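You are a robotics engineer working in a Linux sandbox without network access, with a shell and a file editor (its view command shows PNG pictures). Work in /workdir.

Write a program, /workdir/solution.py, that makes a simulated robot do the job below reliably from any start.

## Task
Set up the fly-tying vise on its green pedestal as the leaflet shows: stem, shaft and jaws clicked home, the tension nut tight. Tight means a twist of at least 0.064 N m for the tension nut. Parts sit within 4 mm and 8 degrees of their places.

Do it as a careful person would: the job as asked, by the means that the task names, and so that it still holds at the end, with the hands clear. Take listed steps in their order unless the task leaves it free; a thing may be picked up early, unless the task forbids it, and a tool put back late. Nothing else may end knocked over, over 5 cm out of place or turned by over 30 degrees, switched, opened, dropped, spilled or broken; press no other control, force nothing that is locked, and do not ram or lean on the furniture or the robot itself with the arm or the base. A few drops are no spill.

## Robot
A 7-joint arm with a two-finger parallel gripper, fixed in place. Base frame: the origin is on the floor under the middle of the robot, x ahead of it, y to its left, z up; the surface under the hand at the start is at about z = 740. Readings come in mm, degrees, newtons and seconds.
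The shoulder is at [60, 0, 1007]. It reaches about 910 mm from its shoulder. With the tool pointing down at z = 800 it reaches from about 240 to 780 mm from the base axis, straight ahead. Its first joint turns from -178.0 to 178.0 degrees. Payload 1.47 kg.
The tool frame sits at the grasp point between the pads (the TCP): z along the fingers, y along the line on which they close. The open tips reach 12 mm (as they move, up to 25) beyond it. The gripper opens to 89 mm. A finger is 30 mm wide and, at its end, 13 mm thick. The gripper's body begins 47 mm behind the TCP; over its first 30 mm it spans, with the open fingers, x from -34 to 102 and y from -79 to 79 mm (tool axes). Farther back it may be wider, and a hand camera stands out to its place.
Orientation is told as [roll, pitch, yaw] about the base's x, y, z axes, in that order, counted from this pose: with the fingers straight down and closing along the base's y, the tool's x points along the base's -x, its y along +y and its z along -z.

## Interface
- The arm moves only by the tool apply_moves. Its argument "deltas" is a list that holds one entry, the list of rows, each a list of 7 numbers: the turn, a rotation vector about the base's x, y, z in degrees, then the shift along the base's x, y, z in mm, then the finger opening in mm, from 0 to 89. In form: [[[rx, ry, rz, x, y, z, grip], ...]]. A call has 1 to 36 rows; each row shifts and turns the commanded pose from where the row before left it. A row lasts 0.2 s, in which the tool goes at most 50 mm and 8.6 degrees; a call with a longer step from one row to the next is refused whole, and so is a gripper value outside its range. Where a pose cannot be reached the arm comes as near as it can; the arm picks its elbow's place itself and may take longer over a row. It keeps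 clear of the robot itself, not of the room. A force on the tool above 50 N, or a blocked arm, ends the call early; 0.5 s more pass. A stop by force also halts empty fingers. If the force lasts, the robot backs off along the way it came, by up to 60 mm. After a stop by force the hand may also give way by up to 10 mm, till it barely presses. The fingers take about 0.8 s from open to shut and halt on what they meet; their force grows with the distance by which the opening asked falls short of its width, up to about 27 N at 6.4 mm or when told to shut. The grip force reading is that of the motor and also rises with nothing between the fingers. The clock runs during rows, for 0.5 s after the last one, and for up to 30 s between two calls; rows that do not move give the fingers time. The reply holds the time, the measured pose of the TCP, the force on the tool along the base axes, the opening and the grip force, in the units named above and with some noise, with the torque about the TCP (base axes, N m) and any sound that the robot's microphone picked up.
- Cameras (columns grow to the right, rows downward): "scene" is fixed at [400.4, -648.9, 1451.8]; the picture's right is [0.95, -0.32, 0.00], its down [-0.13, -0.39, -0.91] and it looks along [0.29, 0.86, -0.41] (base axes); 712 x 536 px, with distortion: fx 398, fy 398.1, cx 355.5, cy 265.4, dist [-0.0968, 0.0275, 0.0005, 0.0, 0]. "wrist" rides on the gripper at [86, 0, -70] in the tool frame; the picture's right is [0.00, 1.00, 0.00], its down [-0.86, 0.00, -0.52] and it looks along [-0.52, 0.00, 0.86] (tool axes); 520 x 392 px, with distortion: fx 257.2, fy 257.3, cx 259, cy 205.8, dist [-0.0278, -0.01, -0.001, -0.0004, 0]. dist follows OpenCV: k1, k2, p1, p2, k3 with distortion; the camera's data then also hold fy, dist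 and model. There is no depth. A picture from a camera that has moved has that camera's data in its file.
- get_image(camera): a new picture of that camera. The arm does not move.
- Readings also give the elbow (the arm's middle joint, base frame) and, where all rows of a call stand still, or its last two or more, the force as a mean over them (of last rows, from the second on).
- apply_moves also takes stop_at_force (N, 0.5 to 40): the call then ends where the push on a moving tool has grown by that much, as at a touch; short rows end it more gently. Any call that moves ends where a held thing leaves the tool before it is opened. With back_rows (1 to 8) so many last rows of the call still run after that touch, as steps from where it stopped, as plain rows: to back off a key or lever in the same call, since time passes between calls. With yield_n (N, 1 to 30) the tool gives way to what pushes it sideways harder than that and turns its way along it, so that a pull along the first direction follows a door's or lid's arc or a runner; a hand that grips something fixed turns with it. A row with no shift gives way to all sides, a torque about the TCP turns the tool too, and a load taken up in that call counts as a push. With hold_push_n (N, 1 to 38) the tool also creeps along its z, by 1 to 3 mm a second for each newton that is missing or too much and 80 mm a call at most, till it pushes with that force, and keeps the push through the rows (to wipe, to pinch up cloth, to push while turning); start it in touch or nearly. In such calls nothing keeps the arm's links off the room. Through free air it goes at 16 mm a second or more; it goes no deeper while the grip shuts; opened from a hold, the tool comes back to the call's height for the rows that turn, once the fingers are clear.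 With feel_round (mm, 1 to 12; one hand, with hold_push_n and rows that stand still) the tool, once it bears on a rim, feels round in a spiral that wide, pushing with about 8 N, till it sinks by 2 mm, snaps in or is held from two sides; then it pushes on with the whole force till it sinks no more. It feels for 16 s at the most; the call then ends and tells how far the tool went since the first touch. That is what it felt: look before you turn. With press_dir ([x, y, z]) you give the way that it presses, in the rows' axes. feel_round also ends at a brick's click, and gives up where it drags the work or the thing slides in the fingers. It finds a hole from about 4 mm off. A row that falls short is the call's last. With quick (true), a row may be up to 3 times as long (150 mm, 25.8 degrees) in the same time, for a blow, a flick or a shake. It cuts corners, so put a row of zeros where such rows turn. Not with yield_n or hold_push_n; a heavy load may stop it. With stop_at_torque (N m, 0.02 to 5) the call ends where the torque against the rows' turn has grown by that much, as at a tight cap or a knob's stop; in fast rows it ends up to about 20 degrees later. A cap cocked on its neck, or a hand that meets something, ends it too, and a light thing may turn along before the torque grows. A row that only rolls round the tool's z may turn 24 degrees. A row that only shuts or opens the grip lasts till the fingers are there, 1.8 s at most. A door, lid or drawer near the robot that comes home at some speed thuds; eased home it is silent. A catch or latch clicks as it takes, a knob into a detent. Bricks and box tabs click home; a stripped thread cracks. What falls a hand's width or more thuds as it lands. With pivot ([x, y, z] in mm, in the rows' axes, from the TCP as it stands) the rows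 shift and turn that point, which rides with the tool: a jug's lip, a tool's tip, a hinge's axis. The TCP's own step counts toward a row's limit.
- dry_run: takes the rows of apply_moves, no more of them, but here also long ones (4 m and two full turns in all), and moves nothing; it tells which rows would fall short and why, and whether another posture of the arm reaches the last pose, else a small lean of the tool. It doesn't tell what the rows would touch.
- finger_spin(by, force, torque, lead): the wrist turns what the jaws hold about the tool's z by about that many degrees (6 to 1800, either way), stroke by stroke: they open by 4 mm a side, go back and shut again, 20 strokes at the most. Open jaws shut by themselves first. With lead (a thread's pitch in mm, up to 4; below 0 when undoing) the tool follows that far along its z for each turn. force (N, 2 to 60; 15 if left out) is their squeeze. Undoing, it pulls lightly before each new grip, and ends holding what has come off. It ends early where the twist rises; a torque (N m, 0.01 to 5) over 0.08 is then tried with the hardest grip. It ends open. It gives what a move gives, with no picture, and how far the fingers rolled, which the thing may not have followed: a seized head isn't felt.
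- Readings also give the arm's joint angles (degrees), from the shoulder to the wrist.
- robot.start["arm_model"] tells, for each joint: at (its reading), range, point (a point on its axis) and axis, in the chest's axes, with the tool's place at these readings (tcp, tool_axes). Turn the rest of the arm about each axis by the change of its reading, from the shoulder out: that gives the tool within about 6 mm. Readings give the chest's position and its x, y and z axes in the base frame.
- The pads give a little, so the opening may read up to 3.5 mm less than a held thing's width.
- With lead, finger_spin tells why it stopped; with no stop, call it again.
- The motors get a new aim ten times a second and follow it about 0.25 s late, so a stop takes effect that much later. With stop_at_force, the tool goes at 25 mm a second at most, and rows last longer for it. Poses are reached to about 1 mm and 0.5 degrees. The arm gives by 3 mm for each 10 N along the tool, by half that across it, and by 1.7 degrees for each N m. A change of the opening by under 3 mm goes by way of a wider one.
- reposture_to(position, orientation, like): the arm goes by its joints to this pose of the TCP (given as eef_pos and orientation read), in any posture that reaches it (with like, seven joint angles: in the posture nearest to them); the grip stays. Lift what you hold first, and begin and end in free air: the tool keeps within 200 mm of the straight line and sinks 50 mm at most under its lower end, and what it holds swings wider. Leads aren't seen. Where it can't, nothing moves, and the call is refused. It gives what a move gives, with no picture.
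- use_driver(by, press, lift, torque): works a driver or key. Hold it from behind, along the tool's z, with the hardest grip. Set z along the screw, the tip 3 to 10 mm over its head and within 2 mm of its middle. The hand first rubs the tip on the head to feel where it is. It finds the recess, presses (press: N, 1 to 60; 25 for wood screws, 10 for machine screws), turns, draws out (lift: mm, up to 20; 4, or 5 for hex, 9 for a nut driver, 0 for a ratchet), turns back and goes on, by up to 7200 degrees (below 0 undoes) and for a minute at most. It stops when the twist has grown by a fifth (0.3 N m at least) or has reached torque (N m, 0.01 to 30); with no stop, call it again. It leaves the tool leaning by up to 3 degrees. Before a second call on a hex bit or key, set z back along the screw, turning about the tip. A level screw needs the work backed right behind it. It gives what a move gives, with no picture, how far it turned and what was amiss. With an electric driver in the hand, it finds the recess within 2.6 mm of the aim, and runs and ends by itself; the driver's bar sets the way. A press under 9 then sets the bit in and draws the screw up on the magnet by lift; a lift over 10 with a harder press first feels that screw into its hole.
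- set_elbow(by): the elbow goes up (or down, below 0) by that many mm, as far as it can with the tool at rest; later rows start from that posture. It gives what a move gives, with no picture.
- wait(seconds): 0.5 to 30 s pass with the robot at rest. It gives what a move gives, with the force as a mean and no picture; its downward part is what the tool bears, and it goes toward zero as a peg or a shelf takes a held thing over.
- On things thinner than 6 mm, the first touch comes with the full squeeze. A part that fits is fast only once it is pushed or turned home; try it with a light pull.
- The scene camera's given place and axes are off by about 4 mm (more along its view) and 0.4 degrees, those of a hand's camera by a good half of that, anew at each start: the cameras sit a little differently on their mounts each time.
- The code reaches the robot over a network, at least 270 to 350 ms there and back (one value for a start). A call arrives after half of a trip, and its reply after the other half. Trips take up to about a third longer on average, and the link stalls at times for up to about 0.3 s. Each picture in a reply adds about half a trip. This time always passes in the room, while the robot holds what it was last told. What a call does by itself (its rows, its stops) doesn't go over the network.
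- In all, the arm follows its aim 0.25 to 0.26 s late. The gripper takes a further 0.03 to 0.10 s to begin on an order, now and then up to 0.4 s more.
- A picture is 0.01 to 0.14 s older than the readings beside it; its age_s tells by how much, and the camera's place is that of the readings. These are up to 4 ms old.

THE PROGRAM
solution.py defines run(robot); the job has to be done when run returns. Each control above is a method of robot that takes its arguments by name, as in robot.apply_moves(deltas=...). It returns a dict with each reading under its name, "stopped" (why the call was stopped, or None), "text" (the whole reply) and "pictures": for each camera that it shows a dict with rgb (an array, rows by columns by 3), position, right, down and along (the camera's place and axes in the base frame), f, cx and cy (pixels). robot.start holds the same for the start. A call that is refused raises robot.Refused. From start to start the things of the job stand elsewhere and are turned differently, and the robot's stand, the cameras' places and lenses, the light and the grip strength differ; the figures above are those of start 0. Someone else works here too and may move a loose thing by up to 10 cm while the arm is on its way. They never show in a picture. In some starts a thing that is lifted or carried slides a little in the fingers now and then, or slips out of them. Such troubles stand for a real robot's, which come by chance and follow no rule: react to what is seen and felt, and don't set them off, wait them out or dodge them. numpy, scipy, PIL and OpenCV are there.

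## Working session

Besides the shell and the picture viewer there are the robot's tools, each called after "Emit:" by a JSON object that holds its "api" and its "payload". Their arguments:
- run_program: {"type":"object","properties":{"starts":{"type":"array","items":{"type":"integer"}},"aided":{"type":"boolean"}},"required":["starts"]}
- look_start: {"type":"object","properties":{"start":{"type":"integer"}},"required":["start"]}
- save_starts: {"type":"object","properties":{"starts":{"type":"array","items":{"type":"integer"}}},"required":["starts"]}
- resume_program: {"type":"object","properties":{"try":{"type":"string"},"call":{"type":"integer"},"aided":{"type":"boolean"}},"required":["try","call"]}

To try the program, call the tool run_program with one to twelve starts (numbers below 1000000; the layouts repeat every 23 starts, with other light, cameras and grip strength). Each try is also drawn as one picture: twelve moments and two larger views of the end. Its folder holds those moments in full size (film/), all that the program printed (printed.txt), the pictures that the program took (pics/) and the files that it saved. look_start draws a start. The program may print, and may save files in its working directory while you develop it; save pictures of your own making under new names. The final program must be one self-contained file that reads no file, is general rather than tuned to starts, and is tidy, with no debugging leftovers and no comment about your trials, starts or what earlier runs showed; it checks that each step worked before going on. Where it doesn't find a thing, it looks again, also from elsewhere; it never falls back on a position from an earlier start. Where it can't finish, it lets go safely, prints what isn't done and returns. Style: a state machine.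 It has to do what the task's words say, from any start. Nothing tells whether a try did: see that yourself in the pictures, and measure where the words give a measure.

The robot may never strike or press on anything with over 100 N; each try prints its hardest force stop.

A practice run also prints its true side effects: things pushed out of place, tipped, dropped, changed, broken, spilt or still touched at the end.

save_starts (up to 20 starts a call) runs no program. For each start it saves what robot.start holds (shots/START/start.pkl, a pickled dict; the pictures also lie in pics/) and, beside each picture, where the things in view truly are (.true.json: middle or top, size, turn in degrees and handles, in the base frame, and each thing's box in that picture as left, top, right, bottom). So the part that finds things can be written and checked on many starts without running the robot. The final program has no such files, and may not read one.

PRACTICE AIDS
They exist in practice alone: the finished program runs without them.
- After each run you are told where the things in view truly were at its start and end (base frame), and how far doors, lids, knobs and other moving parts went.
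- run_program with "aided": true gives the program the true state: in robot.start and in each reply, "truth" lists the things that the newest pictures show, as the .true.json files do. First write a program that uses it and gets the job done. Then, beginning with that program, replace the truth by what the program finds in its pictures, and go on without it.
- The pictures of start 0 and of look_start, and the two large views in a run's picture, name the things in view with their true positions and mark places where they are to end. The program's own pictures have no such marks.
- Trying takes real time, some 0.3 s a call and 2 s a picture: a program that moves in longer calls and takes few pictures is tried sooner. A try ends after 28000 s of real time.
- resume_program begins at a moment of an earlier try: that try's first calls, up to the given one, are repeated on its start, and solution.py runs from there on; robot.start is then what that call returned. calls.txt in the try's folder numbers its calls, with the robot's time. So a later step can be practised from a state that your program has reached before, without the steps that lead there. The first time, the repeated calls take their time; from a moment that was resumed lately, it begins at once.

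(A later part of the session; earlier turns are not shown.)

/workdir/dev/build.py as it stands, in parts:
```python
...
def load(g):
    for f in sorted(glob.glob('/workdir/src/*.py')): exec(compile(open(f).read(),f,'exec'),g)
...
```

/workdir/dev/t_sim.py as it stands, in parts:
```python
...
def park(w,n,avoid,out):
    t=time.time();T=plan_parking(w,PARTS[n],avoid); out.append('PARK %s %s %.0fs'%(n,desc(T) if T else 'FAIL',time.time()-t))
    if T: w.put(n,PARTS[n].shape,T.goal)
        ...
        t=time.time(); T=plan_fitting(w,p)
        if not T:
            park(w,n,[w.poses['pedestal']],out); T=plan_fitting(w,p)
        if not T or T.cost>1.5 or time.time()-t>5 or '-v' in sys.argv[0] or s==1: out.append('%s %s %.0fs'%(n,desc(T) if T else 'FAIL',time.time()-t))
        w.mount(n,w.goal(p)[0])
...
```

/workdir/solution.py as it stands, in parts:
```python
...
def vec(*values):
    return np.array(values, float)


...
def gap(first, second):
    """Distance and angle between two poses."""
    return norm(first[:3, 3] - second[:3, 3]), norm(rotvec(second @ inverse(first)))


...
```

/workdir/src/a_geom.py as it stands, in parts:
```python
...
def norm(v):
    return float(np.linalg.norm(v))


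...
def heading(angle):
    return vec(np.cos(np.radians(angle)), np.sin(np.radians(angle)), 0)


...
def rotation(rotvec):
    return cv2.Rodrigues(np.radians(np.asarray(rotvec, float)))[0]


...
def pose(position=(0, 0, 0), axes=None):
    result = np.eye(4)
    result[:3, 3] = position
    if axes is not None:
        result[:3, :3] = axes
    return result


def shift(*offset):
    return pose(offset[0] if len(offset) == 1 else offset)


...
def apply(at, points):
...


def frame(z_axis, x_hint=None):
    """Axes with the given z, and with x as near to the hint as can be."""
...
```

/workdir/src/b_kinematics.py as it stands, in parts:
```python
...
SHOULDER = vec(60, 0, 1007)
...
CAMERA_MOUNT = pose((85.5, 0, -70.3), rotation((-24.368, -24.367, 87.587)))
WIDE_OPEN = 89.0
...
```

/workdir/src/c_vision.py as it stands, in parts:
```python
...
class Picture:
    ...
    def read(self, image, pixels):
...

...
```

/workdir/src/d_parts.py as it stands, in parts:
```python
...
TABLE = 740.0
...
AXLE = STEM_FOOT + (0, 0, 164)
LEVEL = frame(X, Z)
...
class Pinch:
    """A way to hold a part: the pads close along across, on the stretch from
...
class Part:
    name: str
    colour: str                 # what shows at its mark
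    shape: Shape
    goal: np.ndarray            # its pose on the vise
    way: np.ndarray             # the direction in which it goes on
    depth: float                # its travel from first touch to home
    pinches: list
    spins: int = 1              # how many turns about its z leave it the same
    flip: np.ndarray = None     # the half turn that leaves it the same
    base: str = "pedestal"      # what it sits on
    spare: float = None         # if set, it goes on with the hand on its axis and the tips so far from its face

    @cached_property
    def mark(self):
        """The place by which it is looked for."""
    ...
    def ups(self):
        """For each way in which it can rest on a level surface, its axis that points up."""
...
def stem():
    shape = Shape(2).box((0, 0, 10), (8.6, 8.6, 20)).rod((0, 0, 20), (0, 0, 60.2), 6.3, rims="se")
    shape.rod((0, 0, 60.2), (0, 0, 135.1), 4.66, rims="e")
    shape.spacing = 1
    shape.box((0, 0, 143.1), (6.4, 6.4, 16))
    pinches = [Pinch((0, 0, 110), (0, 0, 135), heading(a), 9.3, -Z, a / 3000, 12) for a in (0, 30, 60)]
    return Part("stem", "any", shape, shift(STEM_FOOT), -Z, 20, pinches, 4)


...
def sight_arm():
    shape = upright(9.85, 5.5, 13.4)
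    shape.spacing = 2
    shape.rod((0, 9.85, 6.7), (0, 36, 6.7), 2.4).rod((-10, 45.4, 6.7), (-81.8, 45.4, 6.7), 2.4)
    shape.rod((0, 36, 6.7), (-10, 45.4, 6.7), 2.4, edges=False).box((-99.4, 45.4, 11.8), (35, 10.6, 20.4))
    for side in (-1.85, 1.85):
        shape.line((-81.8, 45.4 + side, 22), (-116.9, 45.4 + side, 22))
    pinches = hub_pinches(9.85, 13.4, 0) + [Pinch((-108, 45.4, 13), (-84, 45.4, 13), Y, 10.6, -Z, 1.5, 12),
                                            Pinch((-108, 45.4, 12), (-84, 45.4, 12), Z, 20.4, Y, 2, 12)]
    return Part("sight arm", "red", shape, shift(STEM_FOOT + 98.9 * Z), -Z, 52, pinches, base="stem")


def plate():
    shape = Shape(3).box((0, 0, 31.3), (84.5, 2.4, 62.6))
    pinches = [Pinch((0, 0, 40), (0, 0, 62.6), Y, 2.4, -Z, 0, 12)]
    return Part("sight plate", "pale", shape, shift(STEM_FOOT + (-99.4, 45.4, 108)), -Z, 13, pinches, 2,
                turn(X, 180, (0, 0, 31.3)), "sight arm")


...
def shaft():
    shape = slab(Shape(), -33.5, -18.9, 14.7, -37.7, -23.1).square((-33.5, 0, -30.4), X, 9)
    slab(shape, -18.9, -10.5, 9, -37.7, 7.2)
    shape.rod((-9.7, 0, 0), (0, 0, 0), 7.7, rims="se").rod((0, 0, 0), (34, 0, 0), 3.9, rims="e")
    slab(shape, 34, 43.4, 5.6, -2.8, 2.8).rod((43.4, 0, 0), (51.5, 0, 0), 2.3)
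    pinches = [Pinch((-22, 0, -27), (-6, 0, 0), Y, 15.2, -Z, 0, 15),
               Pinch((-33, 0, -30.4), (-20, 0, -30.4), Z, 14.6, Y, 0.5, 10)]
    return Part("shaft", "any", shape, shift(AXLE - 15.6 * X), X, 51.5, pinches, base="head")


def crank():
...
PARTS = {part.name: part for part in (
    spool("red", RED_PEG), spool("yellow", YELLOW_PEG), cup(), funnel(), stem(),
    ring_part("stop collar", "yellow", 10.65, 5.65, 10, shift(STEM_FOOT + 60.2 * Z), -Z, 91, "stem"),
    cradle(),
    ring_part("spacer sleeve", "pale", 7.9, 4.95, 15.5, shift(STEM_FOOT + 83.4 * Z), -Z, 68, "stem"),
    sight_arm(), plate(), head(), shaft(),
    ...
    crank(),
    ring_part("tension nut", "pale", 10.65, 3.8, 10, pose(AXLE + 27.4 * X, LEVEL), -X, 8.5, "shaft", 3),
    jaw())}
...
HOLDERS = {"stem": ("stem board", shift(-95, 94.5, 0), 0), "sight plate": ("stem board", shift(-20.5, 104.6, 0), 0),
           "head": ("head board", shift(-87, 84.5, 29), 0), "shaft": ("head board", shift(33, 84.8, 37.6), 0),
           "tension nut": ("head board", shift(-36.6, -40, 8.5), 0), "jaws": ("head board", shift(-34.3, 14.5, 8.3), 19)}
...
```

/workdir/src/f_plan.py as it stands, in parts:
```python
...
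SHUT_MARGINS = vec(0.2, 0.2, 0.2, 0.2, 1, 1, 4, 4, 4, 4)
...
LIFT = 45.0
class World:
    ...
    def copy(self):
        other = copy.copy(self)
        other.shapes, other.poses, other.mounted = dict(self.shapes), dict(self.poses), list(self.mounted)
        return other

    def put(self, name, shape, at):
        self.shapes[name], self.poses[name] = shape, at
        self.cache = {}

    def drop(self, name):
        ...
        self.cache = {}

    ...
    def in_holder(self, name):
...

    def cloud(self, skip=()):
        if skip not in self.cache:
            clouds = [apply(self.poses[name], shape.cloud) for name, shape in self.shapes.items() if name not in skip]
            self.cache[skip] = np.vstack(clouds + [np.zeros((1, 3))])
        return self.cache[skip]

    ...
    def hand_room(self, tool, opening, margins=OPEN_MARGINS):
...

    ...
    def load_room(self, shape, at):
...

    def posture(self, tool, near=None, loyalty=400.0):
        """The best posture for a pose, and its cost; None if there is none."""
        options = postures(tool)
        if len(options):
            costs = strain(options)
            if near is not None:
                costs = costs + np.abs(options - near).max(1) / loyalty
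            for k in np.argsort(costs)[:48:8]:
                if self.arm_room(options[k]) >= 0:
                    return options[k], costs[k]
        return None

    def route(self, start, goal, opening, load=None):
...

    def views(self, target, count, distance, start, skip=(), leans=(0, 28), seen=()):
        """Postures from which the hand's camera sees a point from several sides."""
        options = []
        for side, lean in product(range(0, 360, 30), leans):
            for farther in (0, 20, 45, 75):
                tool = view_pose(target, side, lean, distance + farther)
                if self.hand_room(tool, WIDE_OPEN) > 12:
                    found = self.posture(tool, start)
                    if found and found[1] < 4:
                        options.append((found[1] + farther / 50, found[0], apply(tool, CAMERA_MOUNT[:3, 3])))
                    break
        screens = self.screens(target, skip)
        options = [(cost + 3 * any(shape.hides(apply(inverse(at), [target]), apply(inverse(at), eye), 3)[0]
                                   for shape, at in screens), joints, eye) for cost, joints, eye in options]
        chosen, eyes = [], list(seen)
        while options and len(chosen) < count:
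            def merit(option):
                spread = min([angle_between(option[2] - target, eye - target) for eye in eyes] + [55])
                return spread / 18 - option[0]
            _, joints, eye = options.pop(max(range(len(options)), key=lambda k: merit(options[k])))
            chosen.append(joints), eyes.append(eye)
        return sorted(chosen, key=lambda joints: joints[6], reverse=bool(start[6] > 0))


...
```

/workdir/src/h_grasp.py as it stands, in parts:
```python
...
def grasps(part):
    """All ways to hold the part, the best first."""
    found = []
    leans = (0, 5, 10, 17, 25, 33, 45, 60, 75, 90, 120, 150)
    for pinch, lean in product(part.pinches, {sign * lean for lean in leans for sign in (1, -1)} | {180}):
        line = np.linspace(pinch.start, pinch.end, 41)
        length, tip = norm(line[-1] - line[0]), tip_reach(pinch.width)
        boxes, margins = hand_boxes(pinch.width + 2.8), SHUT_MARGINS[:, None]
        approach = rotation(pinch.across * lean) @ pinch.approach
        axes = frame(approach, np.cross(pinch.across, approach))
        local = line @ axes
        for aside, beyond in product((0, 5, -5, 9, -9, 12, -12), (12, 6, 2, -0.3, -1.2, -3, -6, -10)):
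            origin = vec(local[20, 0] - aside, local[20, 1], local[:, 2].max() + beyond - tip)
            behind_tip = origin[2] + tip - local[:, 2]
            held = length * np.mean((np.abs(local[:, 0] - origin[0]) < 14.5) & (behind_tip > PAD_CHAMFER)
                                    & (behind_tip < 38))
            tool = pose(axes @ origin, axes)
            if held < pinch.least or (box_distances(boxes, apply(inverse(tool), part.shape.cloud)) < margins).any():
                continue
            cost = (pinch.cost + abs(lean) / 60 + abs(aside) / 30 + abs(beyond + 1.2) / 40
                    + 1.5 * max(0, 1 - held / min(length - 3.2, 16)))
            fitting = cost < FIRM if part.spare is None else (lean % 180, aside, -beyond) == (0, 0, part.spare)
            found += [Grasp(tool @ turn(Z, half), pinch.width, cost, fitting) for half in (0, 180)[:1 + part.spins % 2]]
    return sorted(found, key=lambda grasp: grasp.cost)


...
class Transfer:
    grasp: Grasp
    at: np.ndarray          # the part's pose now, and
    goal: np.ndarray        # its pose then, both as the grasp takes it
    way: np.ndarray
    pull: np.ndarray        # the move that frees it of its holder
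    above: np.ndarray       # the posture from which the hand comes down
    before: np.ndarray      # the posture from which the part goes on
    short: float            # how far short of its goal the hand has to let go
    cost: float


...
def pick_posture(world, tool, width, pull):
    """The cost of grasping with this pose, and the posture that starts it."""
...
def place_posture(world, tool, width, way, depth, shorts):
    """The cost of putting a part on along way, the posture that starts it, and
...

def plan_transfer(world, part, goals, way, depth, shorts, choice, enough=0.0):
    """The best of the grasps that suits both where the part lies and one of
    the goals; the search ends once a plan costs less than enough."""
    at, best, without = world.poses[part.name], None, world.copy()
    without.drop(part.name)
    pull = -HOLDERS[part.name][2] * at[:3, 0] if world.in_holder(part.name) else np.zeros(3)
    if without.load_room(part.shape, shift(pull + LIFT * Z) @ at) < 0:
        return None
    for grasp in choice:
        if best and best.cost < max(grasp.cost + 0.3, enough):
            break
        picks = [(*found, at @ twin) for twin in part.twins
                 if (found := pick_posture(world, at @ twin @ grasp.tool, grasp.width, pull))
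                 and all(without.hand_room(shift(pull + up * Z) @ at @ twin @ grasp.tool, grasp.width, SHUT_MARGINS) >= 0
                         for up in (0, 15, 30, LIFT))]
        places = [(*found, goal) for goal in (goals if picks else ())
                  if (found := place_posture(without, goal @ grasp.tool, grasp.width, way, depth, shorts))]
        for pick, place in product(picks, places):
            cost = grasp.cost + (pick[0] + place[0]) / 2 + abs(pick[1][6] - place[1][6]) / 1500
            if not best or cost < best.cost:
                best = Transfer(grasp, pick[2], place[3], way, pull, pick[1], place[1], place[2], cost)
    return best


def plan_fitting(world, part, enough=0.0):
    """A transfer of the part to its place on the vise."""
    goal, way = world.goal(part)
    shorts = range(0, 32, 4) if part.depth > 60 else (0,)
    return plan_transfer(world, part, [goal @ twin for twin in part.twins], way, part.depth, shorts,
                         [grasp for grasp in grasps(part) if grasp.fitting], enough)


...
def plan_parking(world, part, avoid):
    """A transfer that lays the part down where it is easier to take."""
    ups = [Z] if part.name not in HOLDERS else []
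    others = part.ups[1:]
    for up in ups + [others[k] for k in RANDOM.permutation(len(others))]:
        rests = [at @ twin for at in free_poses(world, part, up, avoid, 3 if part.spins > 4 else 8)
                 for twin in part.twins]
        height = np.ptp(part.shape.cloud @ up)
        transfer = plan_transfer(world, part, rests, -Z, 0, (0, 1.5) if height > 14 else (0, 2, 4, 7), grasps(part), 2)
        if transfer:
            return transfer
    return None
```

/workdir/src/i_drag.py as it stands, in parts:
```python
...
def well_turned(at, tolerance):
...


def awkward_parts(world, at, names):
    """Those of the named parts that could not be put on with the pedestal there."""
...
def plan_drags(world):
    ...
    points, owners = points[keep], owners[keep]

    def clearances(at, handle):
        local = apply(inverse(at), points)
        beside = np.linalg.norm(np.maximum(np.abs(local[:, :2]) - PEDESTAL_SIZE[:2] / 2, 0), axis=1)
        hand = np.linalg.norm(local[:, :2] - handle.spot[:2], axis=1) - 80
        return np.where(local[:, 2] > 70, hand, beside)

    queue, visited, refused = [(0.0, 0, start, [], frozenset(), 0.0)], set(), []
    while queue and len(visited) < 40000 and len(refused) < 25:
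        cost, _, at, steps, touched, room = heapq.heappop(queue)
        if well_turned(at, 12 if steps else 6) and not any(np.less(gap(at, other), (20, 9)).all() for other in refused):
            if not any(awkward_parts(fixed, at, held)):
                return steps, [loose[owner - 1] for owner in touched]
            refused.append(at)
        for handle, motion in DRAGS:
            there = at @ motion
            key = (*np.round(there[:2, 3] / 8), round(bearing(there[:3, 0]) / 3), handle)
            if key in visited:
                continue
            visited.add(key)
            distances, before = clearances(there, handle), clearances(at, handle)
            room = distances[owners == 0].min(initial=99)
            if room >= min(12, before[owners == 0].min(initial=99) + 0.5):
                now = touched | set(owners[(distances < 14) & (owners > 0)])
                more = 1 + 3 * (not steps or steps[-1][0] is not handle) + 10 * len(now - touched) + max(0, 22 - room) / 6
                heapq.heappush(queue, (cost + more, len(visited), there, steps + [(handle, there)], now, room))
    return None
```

View /workdir/dev/v.png

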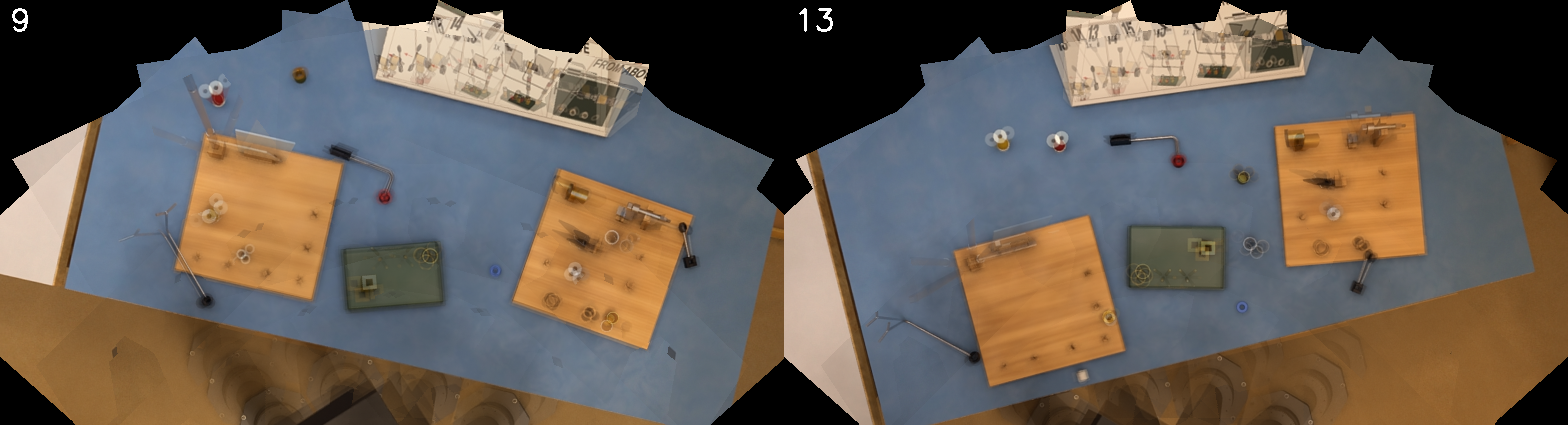

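```bash
cd /workdir && python - <<'E'
d=open('src/d_parts.py').read()
d=d.replace('''               Pinch((-33, 0, -30.4), (-20, 0, -30.4), Z, 14.6, Y, 0.5, 10)]
''','''               Pinch((-33, 0, -30.4), (-20, 0, -30.4), Z, 14.6, Y, 0.5, 10)]
    pinches += [Pinch((-9.7, 0, 0), (0, 0, 0), rotation(X * roll) @ Y, 15.4, rotation(X * roll) @ -Z,
                      0.3 + abs(roll) / 60, 8) for roll in (12, -12, 22, -22, 32, -32)]
''')
d=d.replace("for a in (0, 30, 60)]","for a in range(0, 90, 10)]").replace("heading(a), 9.3, -Z, a / 3000, 12)","heading(a), 9.3, -Z, 0.1 * (a > 0), 12)")
d=d.replace("(-99.4, 45.4, 108)), -Z, 13,","(-99.4, 45.4, 104.9)), -Z, 17,")
d=d.replace("83.4 * Z), -Z, 68,","84.4 * Z), -Z, 67,").replace("98.9 * Z), -Z, 52,","99.9 * Z), -Z, 51,")
d=d.replace("pose(AXLE + 27.4 * X, LEVEL), -X, 8.5,","pose(AXLE + 28.6 * X, LEVEL), -X, 7.3,")
d+='''CLICKING = ("stem", "shaft", "jaws")
NUT = "tension nut"
# Where the parts that swing about the stem are taken to turn them: the finger tips' place and the width there.
TILLERS = {"bobbin cradle": (vec(-142, 0, 84), 31.6), "sight arm": (vec(-99.4, 45.4, 11), 10.6),
           "sight plate": (vec(0, 0, 50), 2.4)}
'''
open('src/d_parts.py','w').write(d)

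f=open('src/f_plan.py').read()
f=f.replace("def views(self, target, count, distance, start, skip=(), leans=(0, 28), seen=()):","def views(self, target, count, distance, start, skip, leans, seen, load):")
f=f.replace('''                if self.hand_room(tool, WIDE_OPEN) > 12:
                    found = self.posture(tool, start)
                    if found and found[1] < 4:
                        options.append((found[1] + farther / 50, found[0], apply(tool, CAMERA_MOUNT[:3, 3])))
''','''                if self.hand_room(tool, WIDE_OPEN) > 12 and (not load or self.load_room(load[0], tool @ load[1]) > 12):
                    found = self.posture(tool, start)
                    if found and found[1] < 4:
                        options.append((found[1] + farther / 50 + lean / 100, found[0],
                                        apply(tool, CAMERA_MOUNT[:3, 3])))
''')
f+='''

def survey_pose(reach, side, tilt):
    """The tool's pose for a picture from high above the table, tilted outward."""
    outward = heading(side)
    axes = frame(-Z * np.cos(np.radians(tilt)) + outward * np.sin(np.radians(tilt)), outward)
    eye = vec(*SHOULDER[:2], TABLE + 285 + 0.7 * tilt) + reach * outward
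    return pose(eye - axes @ CAMERA_MOUNT[:3, 3], axes)
'''
open('src/f_plan.py','w').write(f)

h=open('src/h_grasp.py').read()
h=h.replace("(0, 5, -5, 9, -9, 12, -12)","(0, 5, -5, 9, -9, 12, -12, 14, -14)")
h=h.replace('''def plan_transfer(world''','''def picks(world, part, grasp):
    """The ways to take the part with this grasp: cost, first posture and the part's pose."""
    at, without, pull = world.poses[part.name], world.without(part.name), world.pull(part.name)
    for twin in part.twins:
        tool = at @ twin @ grasp.tool
        found = pick_posture(world, tool, grasp.width, pull)
        if found and all(without.hand_room(shift(pull + up * Z) @ tool, grasp.width, SHUT_MARGINS) >= 0
                         for up in (0, 15, 30, LIFT)):
            yield *found, at @ twin


def can_lift(world, part):
    raised = shift(world.pull(part.name) + LIFT * Z) @ world.poses[part.name]
    return world.without(part.name).load_room(part.shape, raised) >= 0


def can_take(world, part):
    return can_lift(world, part) and any(any(picks(world, part, grasp)) for grasp in grasps(part))


def plan_transfer(world''')
i=h.index('    at, best, without = world.poses'); j=h.index('def plan_fitting')
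h=h[:i]+'''    best, without = None, world.without(part.name)
    for grasp in choice if can_lift(world, part) else ():
        if best and best.cost < max(grasp.cost + 0.3, enough):
            break
        starts = list(picks(world, part, grasp))
        ends = [(*found, goal) for goal in (goals if starts else ())
                if (found := place_posture(without, goal @ grasp.tool, grasp.width, way, depth, shorts))]
        for start, end in product(starts, ends):
            cost = grasp.cost + (start[0] + end[0]) / 2 + abs(start[1][6] - end[1][6]) / 1500
            if not best or cost < best.cost:
                best = Transfer(grasp, start[2], end[3], way, depth, start[1], end[1], end[2], cost)
    return best


'''+h[j:]
h=h.replace('''    pull: np.ndarray        # the move that frees it of its holder
''','''    depth: float
''')
h=h.replace('''    ups = [Z] if part.name not in HOLDERS else []
    others = part.ups[1:]
    for up in ups + [others[k] for k in RANDOM.permutation(len(others))]:
''','''    ups = [Z] if part.name not in HOLDERS or part.name == NUT else []
    others = part.ups[1:]
    for up in ups + [others[k] for k in RANDOM.permutation(len(others))] if can_take(world, part) else ():
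''')
h+='''

def blocker(world, part):
    """The part that keeps the hand from this one, if there is such a part."""
    def distance(name):
        return norm(apply(world.poses[name], PARTS[name].mark) - apply(world.poses[part.name], part.mark))
    others = [name for name in PARTS if name in world.poses and name not in (part.name, *world.mounted)]
    return next((name for name in sorted(others, key=distance)[:4] if can_take(world.without(name), part)), None)
'''
open('src/h_grasp.py','w').write(h)
f=open('src/f_plan.py').read()
f=f.replace('''    def put(self, name''','''    def without(self, name):
        if name not in self.cache:
            other = self.copy()
            other.drop(name)
            self.cache[name] = other
        return self.cache[name]

    def put(self, name''')
f=f.replace('''    def cloud(self''','''    def pull(self, name):
        """The move that frees a part of its holder."""
        return -HOLDERS[name][2] * self.poses[name][:3, 0] if self.in_holder(name) else np.zeros(3)

    def cloud(self''')
f=f.replace('''        other.shapes, other.poses, other.mounted = dict(self.shapes), dict(self.poses), list(self.mounted)
''','''        other.shapes, other.poses, other.mounted = dict(self.shapes), dict(self.poses), list(self.mounted)
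        other.cache = {}
''')
open('src/f_plan.py','w').write(f)

i=open('src/i_drag.py').read()
i=i.replace("queue, visited, refused = [(0.0, 0, start, [], frozenset(), 0.0)], set(), []","queue, visited, refused = [(0.0, 0, start, [], frozenset())], set(), []")
i=i.replace("cost, _, at, steps, touched, room = heapq","cost, _, at, steps, touched = heapq").replace("now, room))","now))")
i=i.replace('''        if well_turned(at, 12 if steps else 6) and not any(np.less(gap(at, other), (20, 9)).all() for other in refused):
            if not any(awkward_parts(fixed, at, held)):
                return steps, [loose[owner - 1] for owner in touched]
            refused.append(at)
''','''        if well_turned(at, 12 if steps else 6) and not any(
                np.less(gap(at, other), (25, 10)).all() for other, _ in refused):
            plan = steps, [loose[owner - 1] for owner in touched]
            if not any(awkward_parts(fixed, at, held)):
                return plan
            refused.append((at, plan))
''')
i=i.replace("len(refused) < 25","len(refused) < 15").replace('''now))
    return None''','''now))
    return refused[0][1] if refused else ([], [])''')
open('src/i_drag.py','w').write(i)
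E
cd dev && python - <<'E'
s=open('t_sim.py').read()
s=s.replace("""        if not T:
            park(w,n,[w.poses['pedestal']],out); T=plan_fitting(w,p)
""","""        if not T and not can_take(w,p):
            b=blocker(w,p); out.append('blocker %s %.0fs'%(b,time.time()-t))
            if b: park(w,b,[w.poses['pedestal']],out); T=plan_fitting(w,p)
        if not T:
            park(w,n,[w.poses['pedestal']],out); T=plan_fitting(w,p)
""")
open('t_sim.py','w').write(s)
E
export OMP_NUM_THREADS=1 OPENBLAS_NUM_THREADS=1; time (timeout 560 python t_sim.py 9 16 18 > /tmp/a 2>&1 &  timeout 560 python t_sim.py 13 14 > /tmp/b 2>&1; wait); cat /tmp/a /tmp/b
```

```text
9 195s blocker stem 27s | PARK stem g0.8 c1.0 l25/66 s7 148s | red spool g0.7 c0.9 l33/33 180s | DRAG  ->r442 a95 3s | stem g1.7 c2.0 l8/90 1s | stop collar g1.1 c1.5 l33/33 s12 3s
16 11s DRAG  ->r446 a-80 1s | PARK washer FAIL 1s | PARK washer g1.3 c1.9 l44/45 2s
18 10s DRAG SSSS ->r609 a173 1s | bobbin cradle g1.7 c2.1 l35/33 s4 2s | tension nut g0.5 c1.6 l0/90 0s
13 124s DRAG  ->r482 a-91 101s | bobbin cradle g1.1 c1.6 l14/17 s16 0s | spacer sleeve g1.7 c2.1 l35/60 s8 4s | PARK shaft g0.4 c0.9 l25/5 1s | shaft g0.2 c0.2 l30/0 8s
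14 121s DRAG RRRRRRRSSSSSSS ->r470 a90 89s | PARK washer g0.8 c1.2 l25/25 s2 2s | PARK shaft g0.9 c1.2 l21/17 19s | shaft g0.2 c0.6 l30/0 26s
real	4m5.797s
user	7m39.718s
sys	0m0.289s
```

```bash
cd /workdir && ls -la . src dev && wc -l src/*.py && cat dev/build.py && cat src/a_geom.py
```

```text
.:
total 96
drwxr-xr-x  8 agent agent  4096 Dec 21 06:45 .
drwxr-xr-x 22 root  root   4096 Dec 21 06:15 ..
drwxr-xr-x  4 agent agent  4096 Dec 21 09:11 dev
drwxr-xr-x  2 agent agent  4096 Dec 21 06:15 pics
drwxr-xr-x 56 agent agent  4096 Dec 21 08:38 runs
drwxr-xr-x 25 agent agent  4096 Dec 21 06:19 shots
-rw-r--r--  1 agent agent 54474 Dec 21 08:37 solution.py
drwxr-xr-x  2 agent agent  4096 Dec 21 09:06 src
drwxr-xr-x  3 agent agent  4096 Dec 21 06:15 start0

dev:
total 13540
drwxr-xr-x 4 agent agent    4096 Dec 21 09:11 .
drwxr-xr-x 8 agent agent    4096 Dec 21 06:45 ..
-rw-r--r-- 1 agent agent    4088 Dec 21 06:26 base.py
-rw-r--r-- 1 agent agent     436 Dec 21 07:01 build.py
-rw-r--r-- 1 agent agent     184 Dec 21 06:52 cal1.npy
-rw-r--r-- 1 agent agent    1108 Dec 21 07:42 dbg.py
-rw-r--r-- 1 agent agent    5866 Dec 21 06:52 dimfit.py
-rw-r--r-- 1 agent agent    2101 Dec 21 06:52 fit1.py
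-rw-r--r-- 1 agent agent    1512 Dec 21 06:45 fit2.py
-rw-r--r-- 1 agent agent    1311 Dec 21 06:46 fit3.py
-rw-r--r-- 1 agent agent    4492 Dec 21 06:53 fit4.pkl
-rw-r--r-- 1 agent agent    3952 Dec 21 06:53 fit4.py
-rw-r--r-- 1 agent agent     570 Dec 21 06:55 fit5.py
-rw-r--r-- 1 agent agent     469 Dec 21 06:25 kin.py
-rw-r--r-- 1 agent agent     917 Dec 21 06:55 leaf.py
-rw-r--r-- 1 agent agent    1685 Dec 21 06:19 lib.py
-rw-r--r-- 1 agent agent 2974082 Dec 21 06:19 m_scene0.png
-rw-r--r-- 1 agent agent 2701392 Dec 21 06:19 m_scene1.png
-rw-r--r-- 1 agent agent 2823474 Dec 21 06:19 m_wrist0.png
-rw-r--r-- 1 agent agent 2659871 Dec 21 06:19 m_wrist1.png
-rw-r--r-- 1 agent agent     552 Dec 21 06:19 mont.py
-rw-r--r-- 1 agent agent     335 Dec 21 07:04 mont2.py
-rw-r--r-- 1 agent agent    1086 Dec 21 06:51 noise.py
-rw-r--r-- 1 agent agent    1633 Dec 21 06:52 orth.py
-rw-r--r-- 1 agent agent    1219 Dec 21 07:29 rec.py
-rw-r--r-- 1 agent agent     499 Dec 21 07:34 sheet.py
-rw-r--r-- 1 agent agent     609 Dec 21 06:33 showsurvey.py
drwxr-xr-x 2 agent agent    4096 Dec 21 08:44 src_old
-rw-r--r-- 1 agent agent     987 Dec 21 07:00 st.py
-rw-r--r-- 1 agent agent    1038 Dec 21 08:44 sv.py
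-rw-r--r-- 1 agent agent    1531 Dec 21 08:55 t_a.py
-rw-r--r-- 1 agent agent    1002 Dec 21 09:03 t_b.py
-rw-r--r-- 1 agent agent     545 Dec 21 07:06 t_board.py
-rw-r--r-- 1 agent agent     565 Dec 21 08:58 t_c.py
-rw-r--r-- 1 agent agent    1078 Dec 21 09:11 t_d.py
-rw-r--r-- 1 agent agent     497 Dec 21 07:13 t_dbg.py
-rw-r--r-- 1 agent agent     900 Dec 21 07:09 t_fix.py
-rw-r--r-- 1 agent agent     179 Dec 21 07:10 t_g.py
-rw-r--r-- 1 agent agent     518 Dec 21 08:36 t_green.py
-rw-r--r-- 1 agent agent     952 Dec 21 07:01 t_ik.py
-rw-r--r-- 1 agent agent     583 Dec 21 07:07 t_jaw.py
-rw-r--r-- 1 agent agent     414 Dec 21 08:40 t_m.py
-rw-r--r-- 1 agent agent     396 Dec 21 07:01 t_mount.py
-rw-r--r-- 1 agent agent     804 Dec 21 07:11 t_plan.py
-rw-r--r-- 1 agent agent     203 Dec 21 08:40 t_r.py
-rw-r--r-- 1 agent agent    1813 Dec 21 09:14 t_sim.py
-rw-r--r-- 1 agent agent     359 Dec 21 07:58 t_x.py
-rw-r--r-- 1 agent agent     759 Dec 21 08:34 t_y.py
-rw-r--r-- 1 agent agent     858 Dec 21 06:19 tab.py
-rw-r--r-- 1 agent agent     431 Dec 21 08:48 truth.py
-rw-r--r-- 1 agent agent  680349 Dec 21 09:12 v.png
-rw-r--r-- 1 agent agent 1781453 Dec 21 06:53 v2.png
-rw-r--r-- 1 agent agent     955 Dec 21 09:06 wl.py
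drwxr-xr-x 2 agent agent    4096 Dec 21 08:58 worlds
-rw-r--r-- 1 agent agent   10456 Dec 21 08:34 x_job.py
-rw-r--r-- 1 agent agent     707 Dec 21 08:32 x_run.py
-rw-r--r-- 1 agent agent     983 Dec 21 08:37 x_survey.py
-rw-r--r-- 1 agent agent    1257 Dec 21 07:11 x_w1.py

src:
total 108
drwxr-xr-x 2 agent agent  4096 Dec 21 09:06 .
drwxr-xr-x 8 agent agent  4096 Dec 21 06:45 ..
-rw-r--r-- 1 agent agent 10211 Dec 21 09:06 a_geom.py
-rw-r--r-- 1 agent agent  5612 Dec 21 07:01 b_kinematics.py
-rw-r--r-- 1 agent agent 12595 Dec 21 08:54 c_vision.py
-rw-r--r-- 1 agent agent 12350 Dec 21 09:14 d_parts.py
-rw-r--r-- 1 agent agent  3079 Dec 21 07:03 e_arm.py
-rw-r--r-- 1 agent agent 10685 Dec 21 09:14 f_plan.py
-rw-r--r-- 1 agent agent  9390 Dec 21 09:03 g_find.py
-rw-r--r-- 1 agent agent  8935 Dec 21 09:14 h_grasp.py
-rw-r--r-- 1 agent agent  4930 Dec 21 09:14 i_drag.py
  263 src/a_geom.py
  113 src/b_kinematics.py
  238 src/c_vision.py
  253 src/d_parts.py
   66 src/e_arm.py
  217 src/f_plan.py
  182 src/g_find.py
  179 src/h_grasp.py
  104 src/i_drag.py
 1615 total
"""build.py [extra files...] : concatenates src/*.py (+ extras) into solution.py"""
import sys,glob
def source(extra=()):
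    return '\n\n'.join(open(f).read().rstrip('\n')+'\n' for f in sorted(glob.glob('/workdir/src/*.py'))+list(extra))
def load(g):
    for f in sorted(glob.glob('/workdir/src/*.py')): exec(compile(open(f).read(),f,'exec'),g)
if __name__=='__main__':
    open('/workdir/solution.py','w').write(source(sys.argv[1:]))
import copy
import heapq
from dataclasses import dataclass
from functools import cache, cached_property
from itertools import product

import cv2
import numpy as np
from scipy.spatial import ConvexHull, KDTree
from scipy.spatial.distance import cdist
from scipy.spatial.transform import Rotation

# ---------------------------------------------------------------------------
# Geometry. Lengths are in mm, angles in degrees, poses are 4 x 4 matrices.
# ---------------------------------------------------------------------------

X, Y, Z = np.eye(3)
RANDOM = np.random.default_rng(0)


def vec(*values):
    return np.array(values, float)


def norm(v):
    return float(np.linalg.norm(v))


def unit(v):
    v = np.asarray(v, float)
    return v / np.maximum(np.linalg.norm(v, axis=-1, keepdims=True), 1e-12)


def wrap(angle):
    return (angle + 180.0) % 360.0 - 180.0


def heading(angle):
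    return vec(np.cos(np.radians(angle)), np.sin(np.radians(angle)), 0)


def bearing(v):
    return float(np.degrees(np.arctan2(v[1], v[0])))


def angle_between(a, b):
    return float(np.degrees(np.arccos(np.clip(unit(a) @ unit(b), -1, 1))))


def rotation(rotvec):
    return cv2.Rodrigues(np.radians(np.asarray(rotvec, float)))[0]


def rotvec(matrix):
    return np.degrees(Rotation.from_matrix(matrix[:3, :3]).as_rotvec())


def pose(position=(0, 0, 0), axes=None):
    result = np.eye(4)
    result[:3, 3] = position
    if axes is not None:
        result[:3, :3] = axes
    return result


def shift(*offset):
    return pose(offset[0] if len(offset) == 1 else offset)


def turn(axis, angle, about=(0, 0, 0)):
    axes = rotation(unit(axis) * angle)
    return pose(np.asarray(about, float) - axes @ about, axes)


def inverse(at):
    return pose(-at[:3, :3].T @ at[:3, 3], at[:3, :3].T)


def apply(at, points):
    return np.asarray(points, float) @ at[:3, :3].T + at[:3, 3]


def frame(z_axis, x_hint=None):
    """Axes with the given z, and with x as near to the hint as can be."""
    z_axis = unit(z_axis)
    if x_hint is None:
        x_hint = X if abs(z_axis[0]) < 0.9 else Y
    x_axis = unit(x_hint - z_axis * (z_axis @ x_hint))
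    return np.array([x_axis, np.cross(z_axis, x_axis), z_axis]).T


def blend(first, second, share):
    axes = rotation(rotvec(second @ inverse(first)) * share) @ first[:3, :3]
    return pose(first[:3, 3] * (1 - share) + second[:3, 3] * share, axes)


def gap(first, second):
    """Distance and angle between two poses."""
    return norm(first[:3, 3] - second[:3, 3]), norm(rotvec(second @ inverse(first)))


def wobbled(at, spread, count, centre=(0, 0, 0)):
    """Poses scattered round one: it is shifted, and turned about a point of its own."""
    noise = RANDOM.normal(size=(count, 6)) * spread
    noise[0] = 0
    poses = np.tile(at, (count, 1, 1))
    poses[:, :3, :3] = Rotation.from_rotvec(noise[:, 3:], degrees=True).as_matrix() @ at[:3, :3]
    poses[:, :3, 3] = apply(at, centre) + noise[:, :3] - poses[:, :3, :3] @ centre
    return poses


def spread_directions(count):
    height = (np.arange(count) + 0.5) / count * 2 - 1
    phase = np.arange(count) * np.pi * (3 - np.sqrt(5))
    return np.c_[np.sqrt(1 - height[:, None] ** 2) * np.c_[np.cos(phase), np.sin(phase)], height]


SIGHTS = spread_directions(240).astype(np.float32)


def stations(length, spacing):
    count = max(1, int(length / spacing + 0.637))
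    return (np.arange(count) + 0.5) / count


class Shape:
    """A rigid thing: edges to match in pictures, convex solids that hide
    them, and points on its surface for keeping clear of it."""

    def __init__(self, spacing=1.5):
        self.spacing = spacing
        self.creases = np.zeros((0, 6))    # point, tangent
        self.rounds = np.zeros((0, 8))     # centre, axis, radius, slope
        self.solids = []                   # planes as rows [normal, offset]
        self.cloud = np.zeros((0, 3))
        self.bounds = np.zeros((0, 2, 3))  # a box round each solid

    def skin(self, points):
        self.cloud = np.vstack([self.cloud, points])
        self.bounds = np.vstack([self.bounds, [[points.min(0), points.max(0)]]])

    def line(self, start, end):
        start, end = vec(*start), vec(*end)
        points = start + np.outer(stations(norm(end - start), self.spacing), end - start)
        tangents = np.tile(unit(end - start), (len(points), 1))
        self.creases = np.vstack([self.creases, np.c_[points, tangents]])
        return self

    def loop(self, corners):
        for k, corner in enumerate(corners):
            self.line(corners[k - 1], corner)
        return self

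    def square(self, centre, axis, side):
        u, v, _ = frame(axis).T * side / 2
        return self.loop([vec(*centre) + a * u + b * v for a, b in ((1, 1), (1, -1), (-1, -1), (-1, 1))])

    def circle(self, centre, axis, radius):
        u, v, _ = frame(axis).T
        phase = 2 * np.pi * stations(2 * np.pi * radius, self.spacing)[:, None]
        points = vec(*centre) + radius * (u * np.cos(phase) + v * np.sin(phase))
        self.creases = np.vstack([self.creases, np.c_[points, v * np.cos(phase) - u * np.sin(phase)]])
        return self

    def box(self, centre, size, edges=True, at=np.eye(4)):
        centre, half, axes = apply(at, centre), vec(*size) / 2, at[:3, :3].T
        normals = np.vstack([axes, -axes])
        self.solids.append(np.c_[normals, normals @ centre + np.r_[half, half]])
        grid = np.stack(np.meshgrid(*[np.linspace(-h, h, int(h / 3) + 2) for h in half]), -1).reshape(-1, 3)
        grid = grid[(np.abs(grid) > half - 1e-6).any(1)]
        self.skin(centre + grid @ axes)
        u = axes * half[:, None]
        for k in range(3 if edges else 0):
            for a, b in ((1, 1), (1, -1), (-1, -1), (-1, 1)):
                middle = centre + a * u[k - 1] + b * u[k - 2]
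                self.line(middle - u[k], middle + u[k])
        return self

    def rod(self, start, end, radius, end_radius=None, rims="", edges=True):
        """A cylinder or cone; rims names its sharp ends, 's' and 'e'."""
        start, end = vec(*start), vec(*end)
        end_radius = radius if end_radius is None else end_radius
        length, axis = norm(end - start), unit(end - start)
        slope = (end_radius - radius) / length
        if edges:
            along = stations(length, self.spacing) * length
            rows = np.c_[start + np.outer(along, axis), np.tile(axis, (len(along), 1)),
                         radius + slope * along, np.full(len(along), slope)]
            self.rounds = np.vstack([self.rounds, rows])
        u, v, _ = frame(axis).T
        phase = np.arange(16)[:, None] * np.pi / 8
        spokes = u * np.cos(phase) + v * np.sin(phase)
        normals = unit(spokes - slope * axis)
        sides = np.c_[normals, (normals * (start + 0.98 * radius * spokes)).sum(1)]
        self.solids.append(np.vstack([sides, np.r_[axis, axis @ end], np.r_[-axis, -axis @ start]]))
        self.skin(np.vstack([start + axis * s + spokes[::1 if radius > 7 else 2 if radius > 3 else 4] * (radius + slope * s)
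                             for s in np.linspace(0, length, int(length / 6) + 2)]))
        if "s" in rims:
            self.circle(start, axis, radius)
        if "e" in rims:
            self.circle(end, axis, end_radius)
        return self

    def tube(self, start, end, radius, bore):
        self.rod(start, end, radius, rims="se")
        axis = vec(*end) - start
        return self.circle(start, axis, bore).circle(end, axis, bore)

    def edges(self, eye):
        """Points and tangents of the creases and of the outlines seen from eye."""
        centre, axis = self.rounds[:, :3], self.rounds[:, 3:6]
        radius, slope = self.rounds[:, 6:7], self.rounds[:, 7:8]
        along = ((eye - centre) * axis).sum(1, keepdims=True)
        across = eye - centre - along * axis
        cos = (radius + slope * along) / np.maximum(np.linalg.norm(across, axis=1, keepdims=True), 1e-6)
        exists = np.abs(cos[:, 0]) < 0.9
        cos = np.clip(cos, -1, 1)
        u = unit(across)
        v = np.cross(axis, u) * np.sqrt(1 - cos ** 2)
        spokes = [u * cos + v, u * cos - v]
        points = np.vstack([self.creases[:, :3]] + [centre + radius * s for s in spokes])
        tangents = np.vstack([self.creases[:, 3:]] + [unit(axis + slope * s) for s in spokes])
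        return points, tangents, np.r_[np.ones(len(self.creases), bool), exists, exists]

    def hides(self, points, eye, grow=-0.1):
        """Which of the points the solids hide from eye."""
        hidden = np.zeros(len(points), bool)
        for planes in self.solids:
            outside = points @ planes[:, :3].T - planes[:, 3] - grow
            rate = (planes[:, :3] @ eye - planes[:, 3] - grow) - outside
            crossing = -outside / np.where(np.abs(rate) < 1e-9, 1e-9, rate)
            enters = np.where(rate < -1e-9, crossing, 0).max(1)
            leaves = np.where(rate >= -1e-9, crossing, 1).min(1)
            hidden |= np.maximum(enters, 0) < np.minimum(leaves, 1)
        return hidden

    @cached_property
    def middle(self):
        return (self.cloud.min(0) + self.cloud.max(0)) / 2

    @cached_property
    def radius(self):
        return np.linalg.norm(self.cloud - self.middle, axis=1).max()

    @cached_property
    def outlines(self):
        """For each of the SIGHTS, an even sample of the edges that show from there."""
        samples = []
        for sight in SIGHTS:
            eye = self.middle + 300 * sight
            points, tangents, exists = self.edges(eye)
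            shown = exists & (np.abs(tangents @ sight) < 0.96) & ~self.hides(points, eye)
            shown = np.flatnonzero(shown if shown.any() else exists)
            chosen = shown[np.linspace(0, len(shown) - 1, 48 if self.radius < 30 else 96).astype(int)]
            samples.append(np.c_[points[chosen], tangents[chosen]].T)
        return np.array(samples, np.float32)

    def distance(self, points):
        """A lower bound on how far each point is outside the solids."""
        result = np.full(len(points), 1e6)
        for planes in self.solids:
            result = np.minimum(result, (points @ planes[:, :3].T - planes[:, 3]).max(1))
        return result
```

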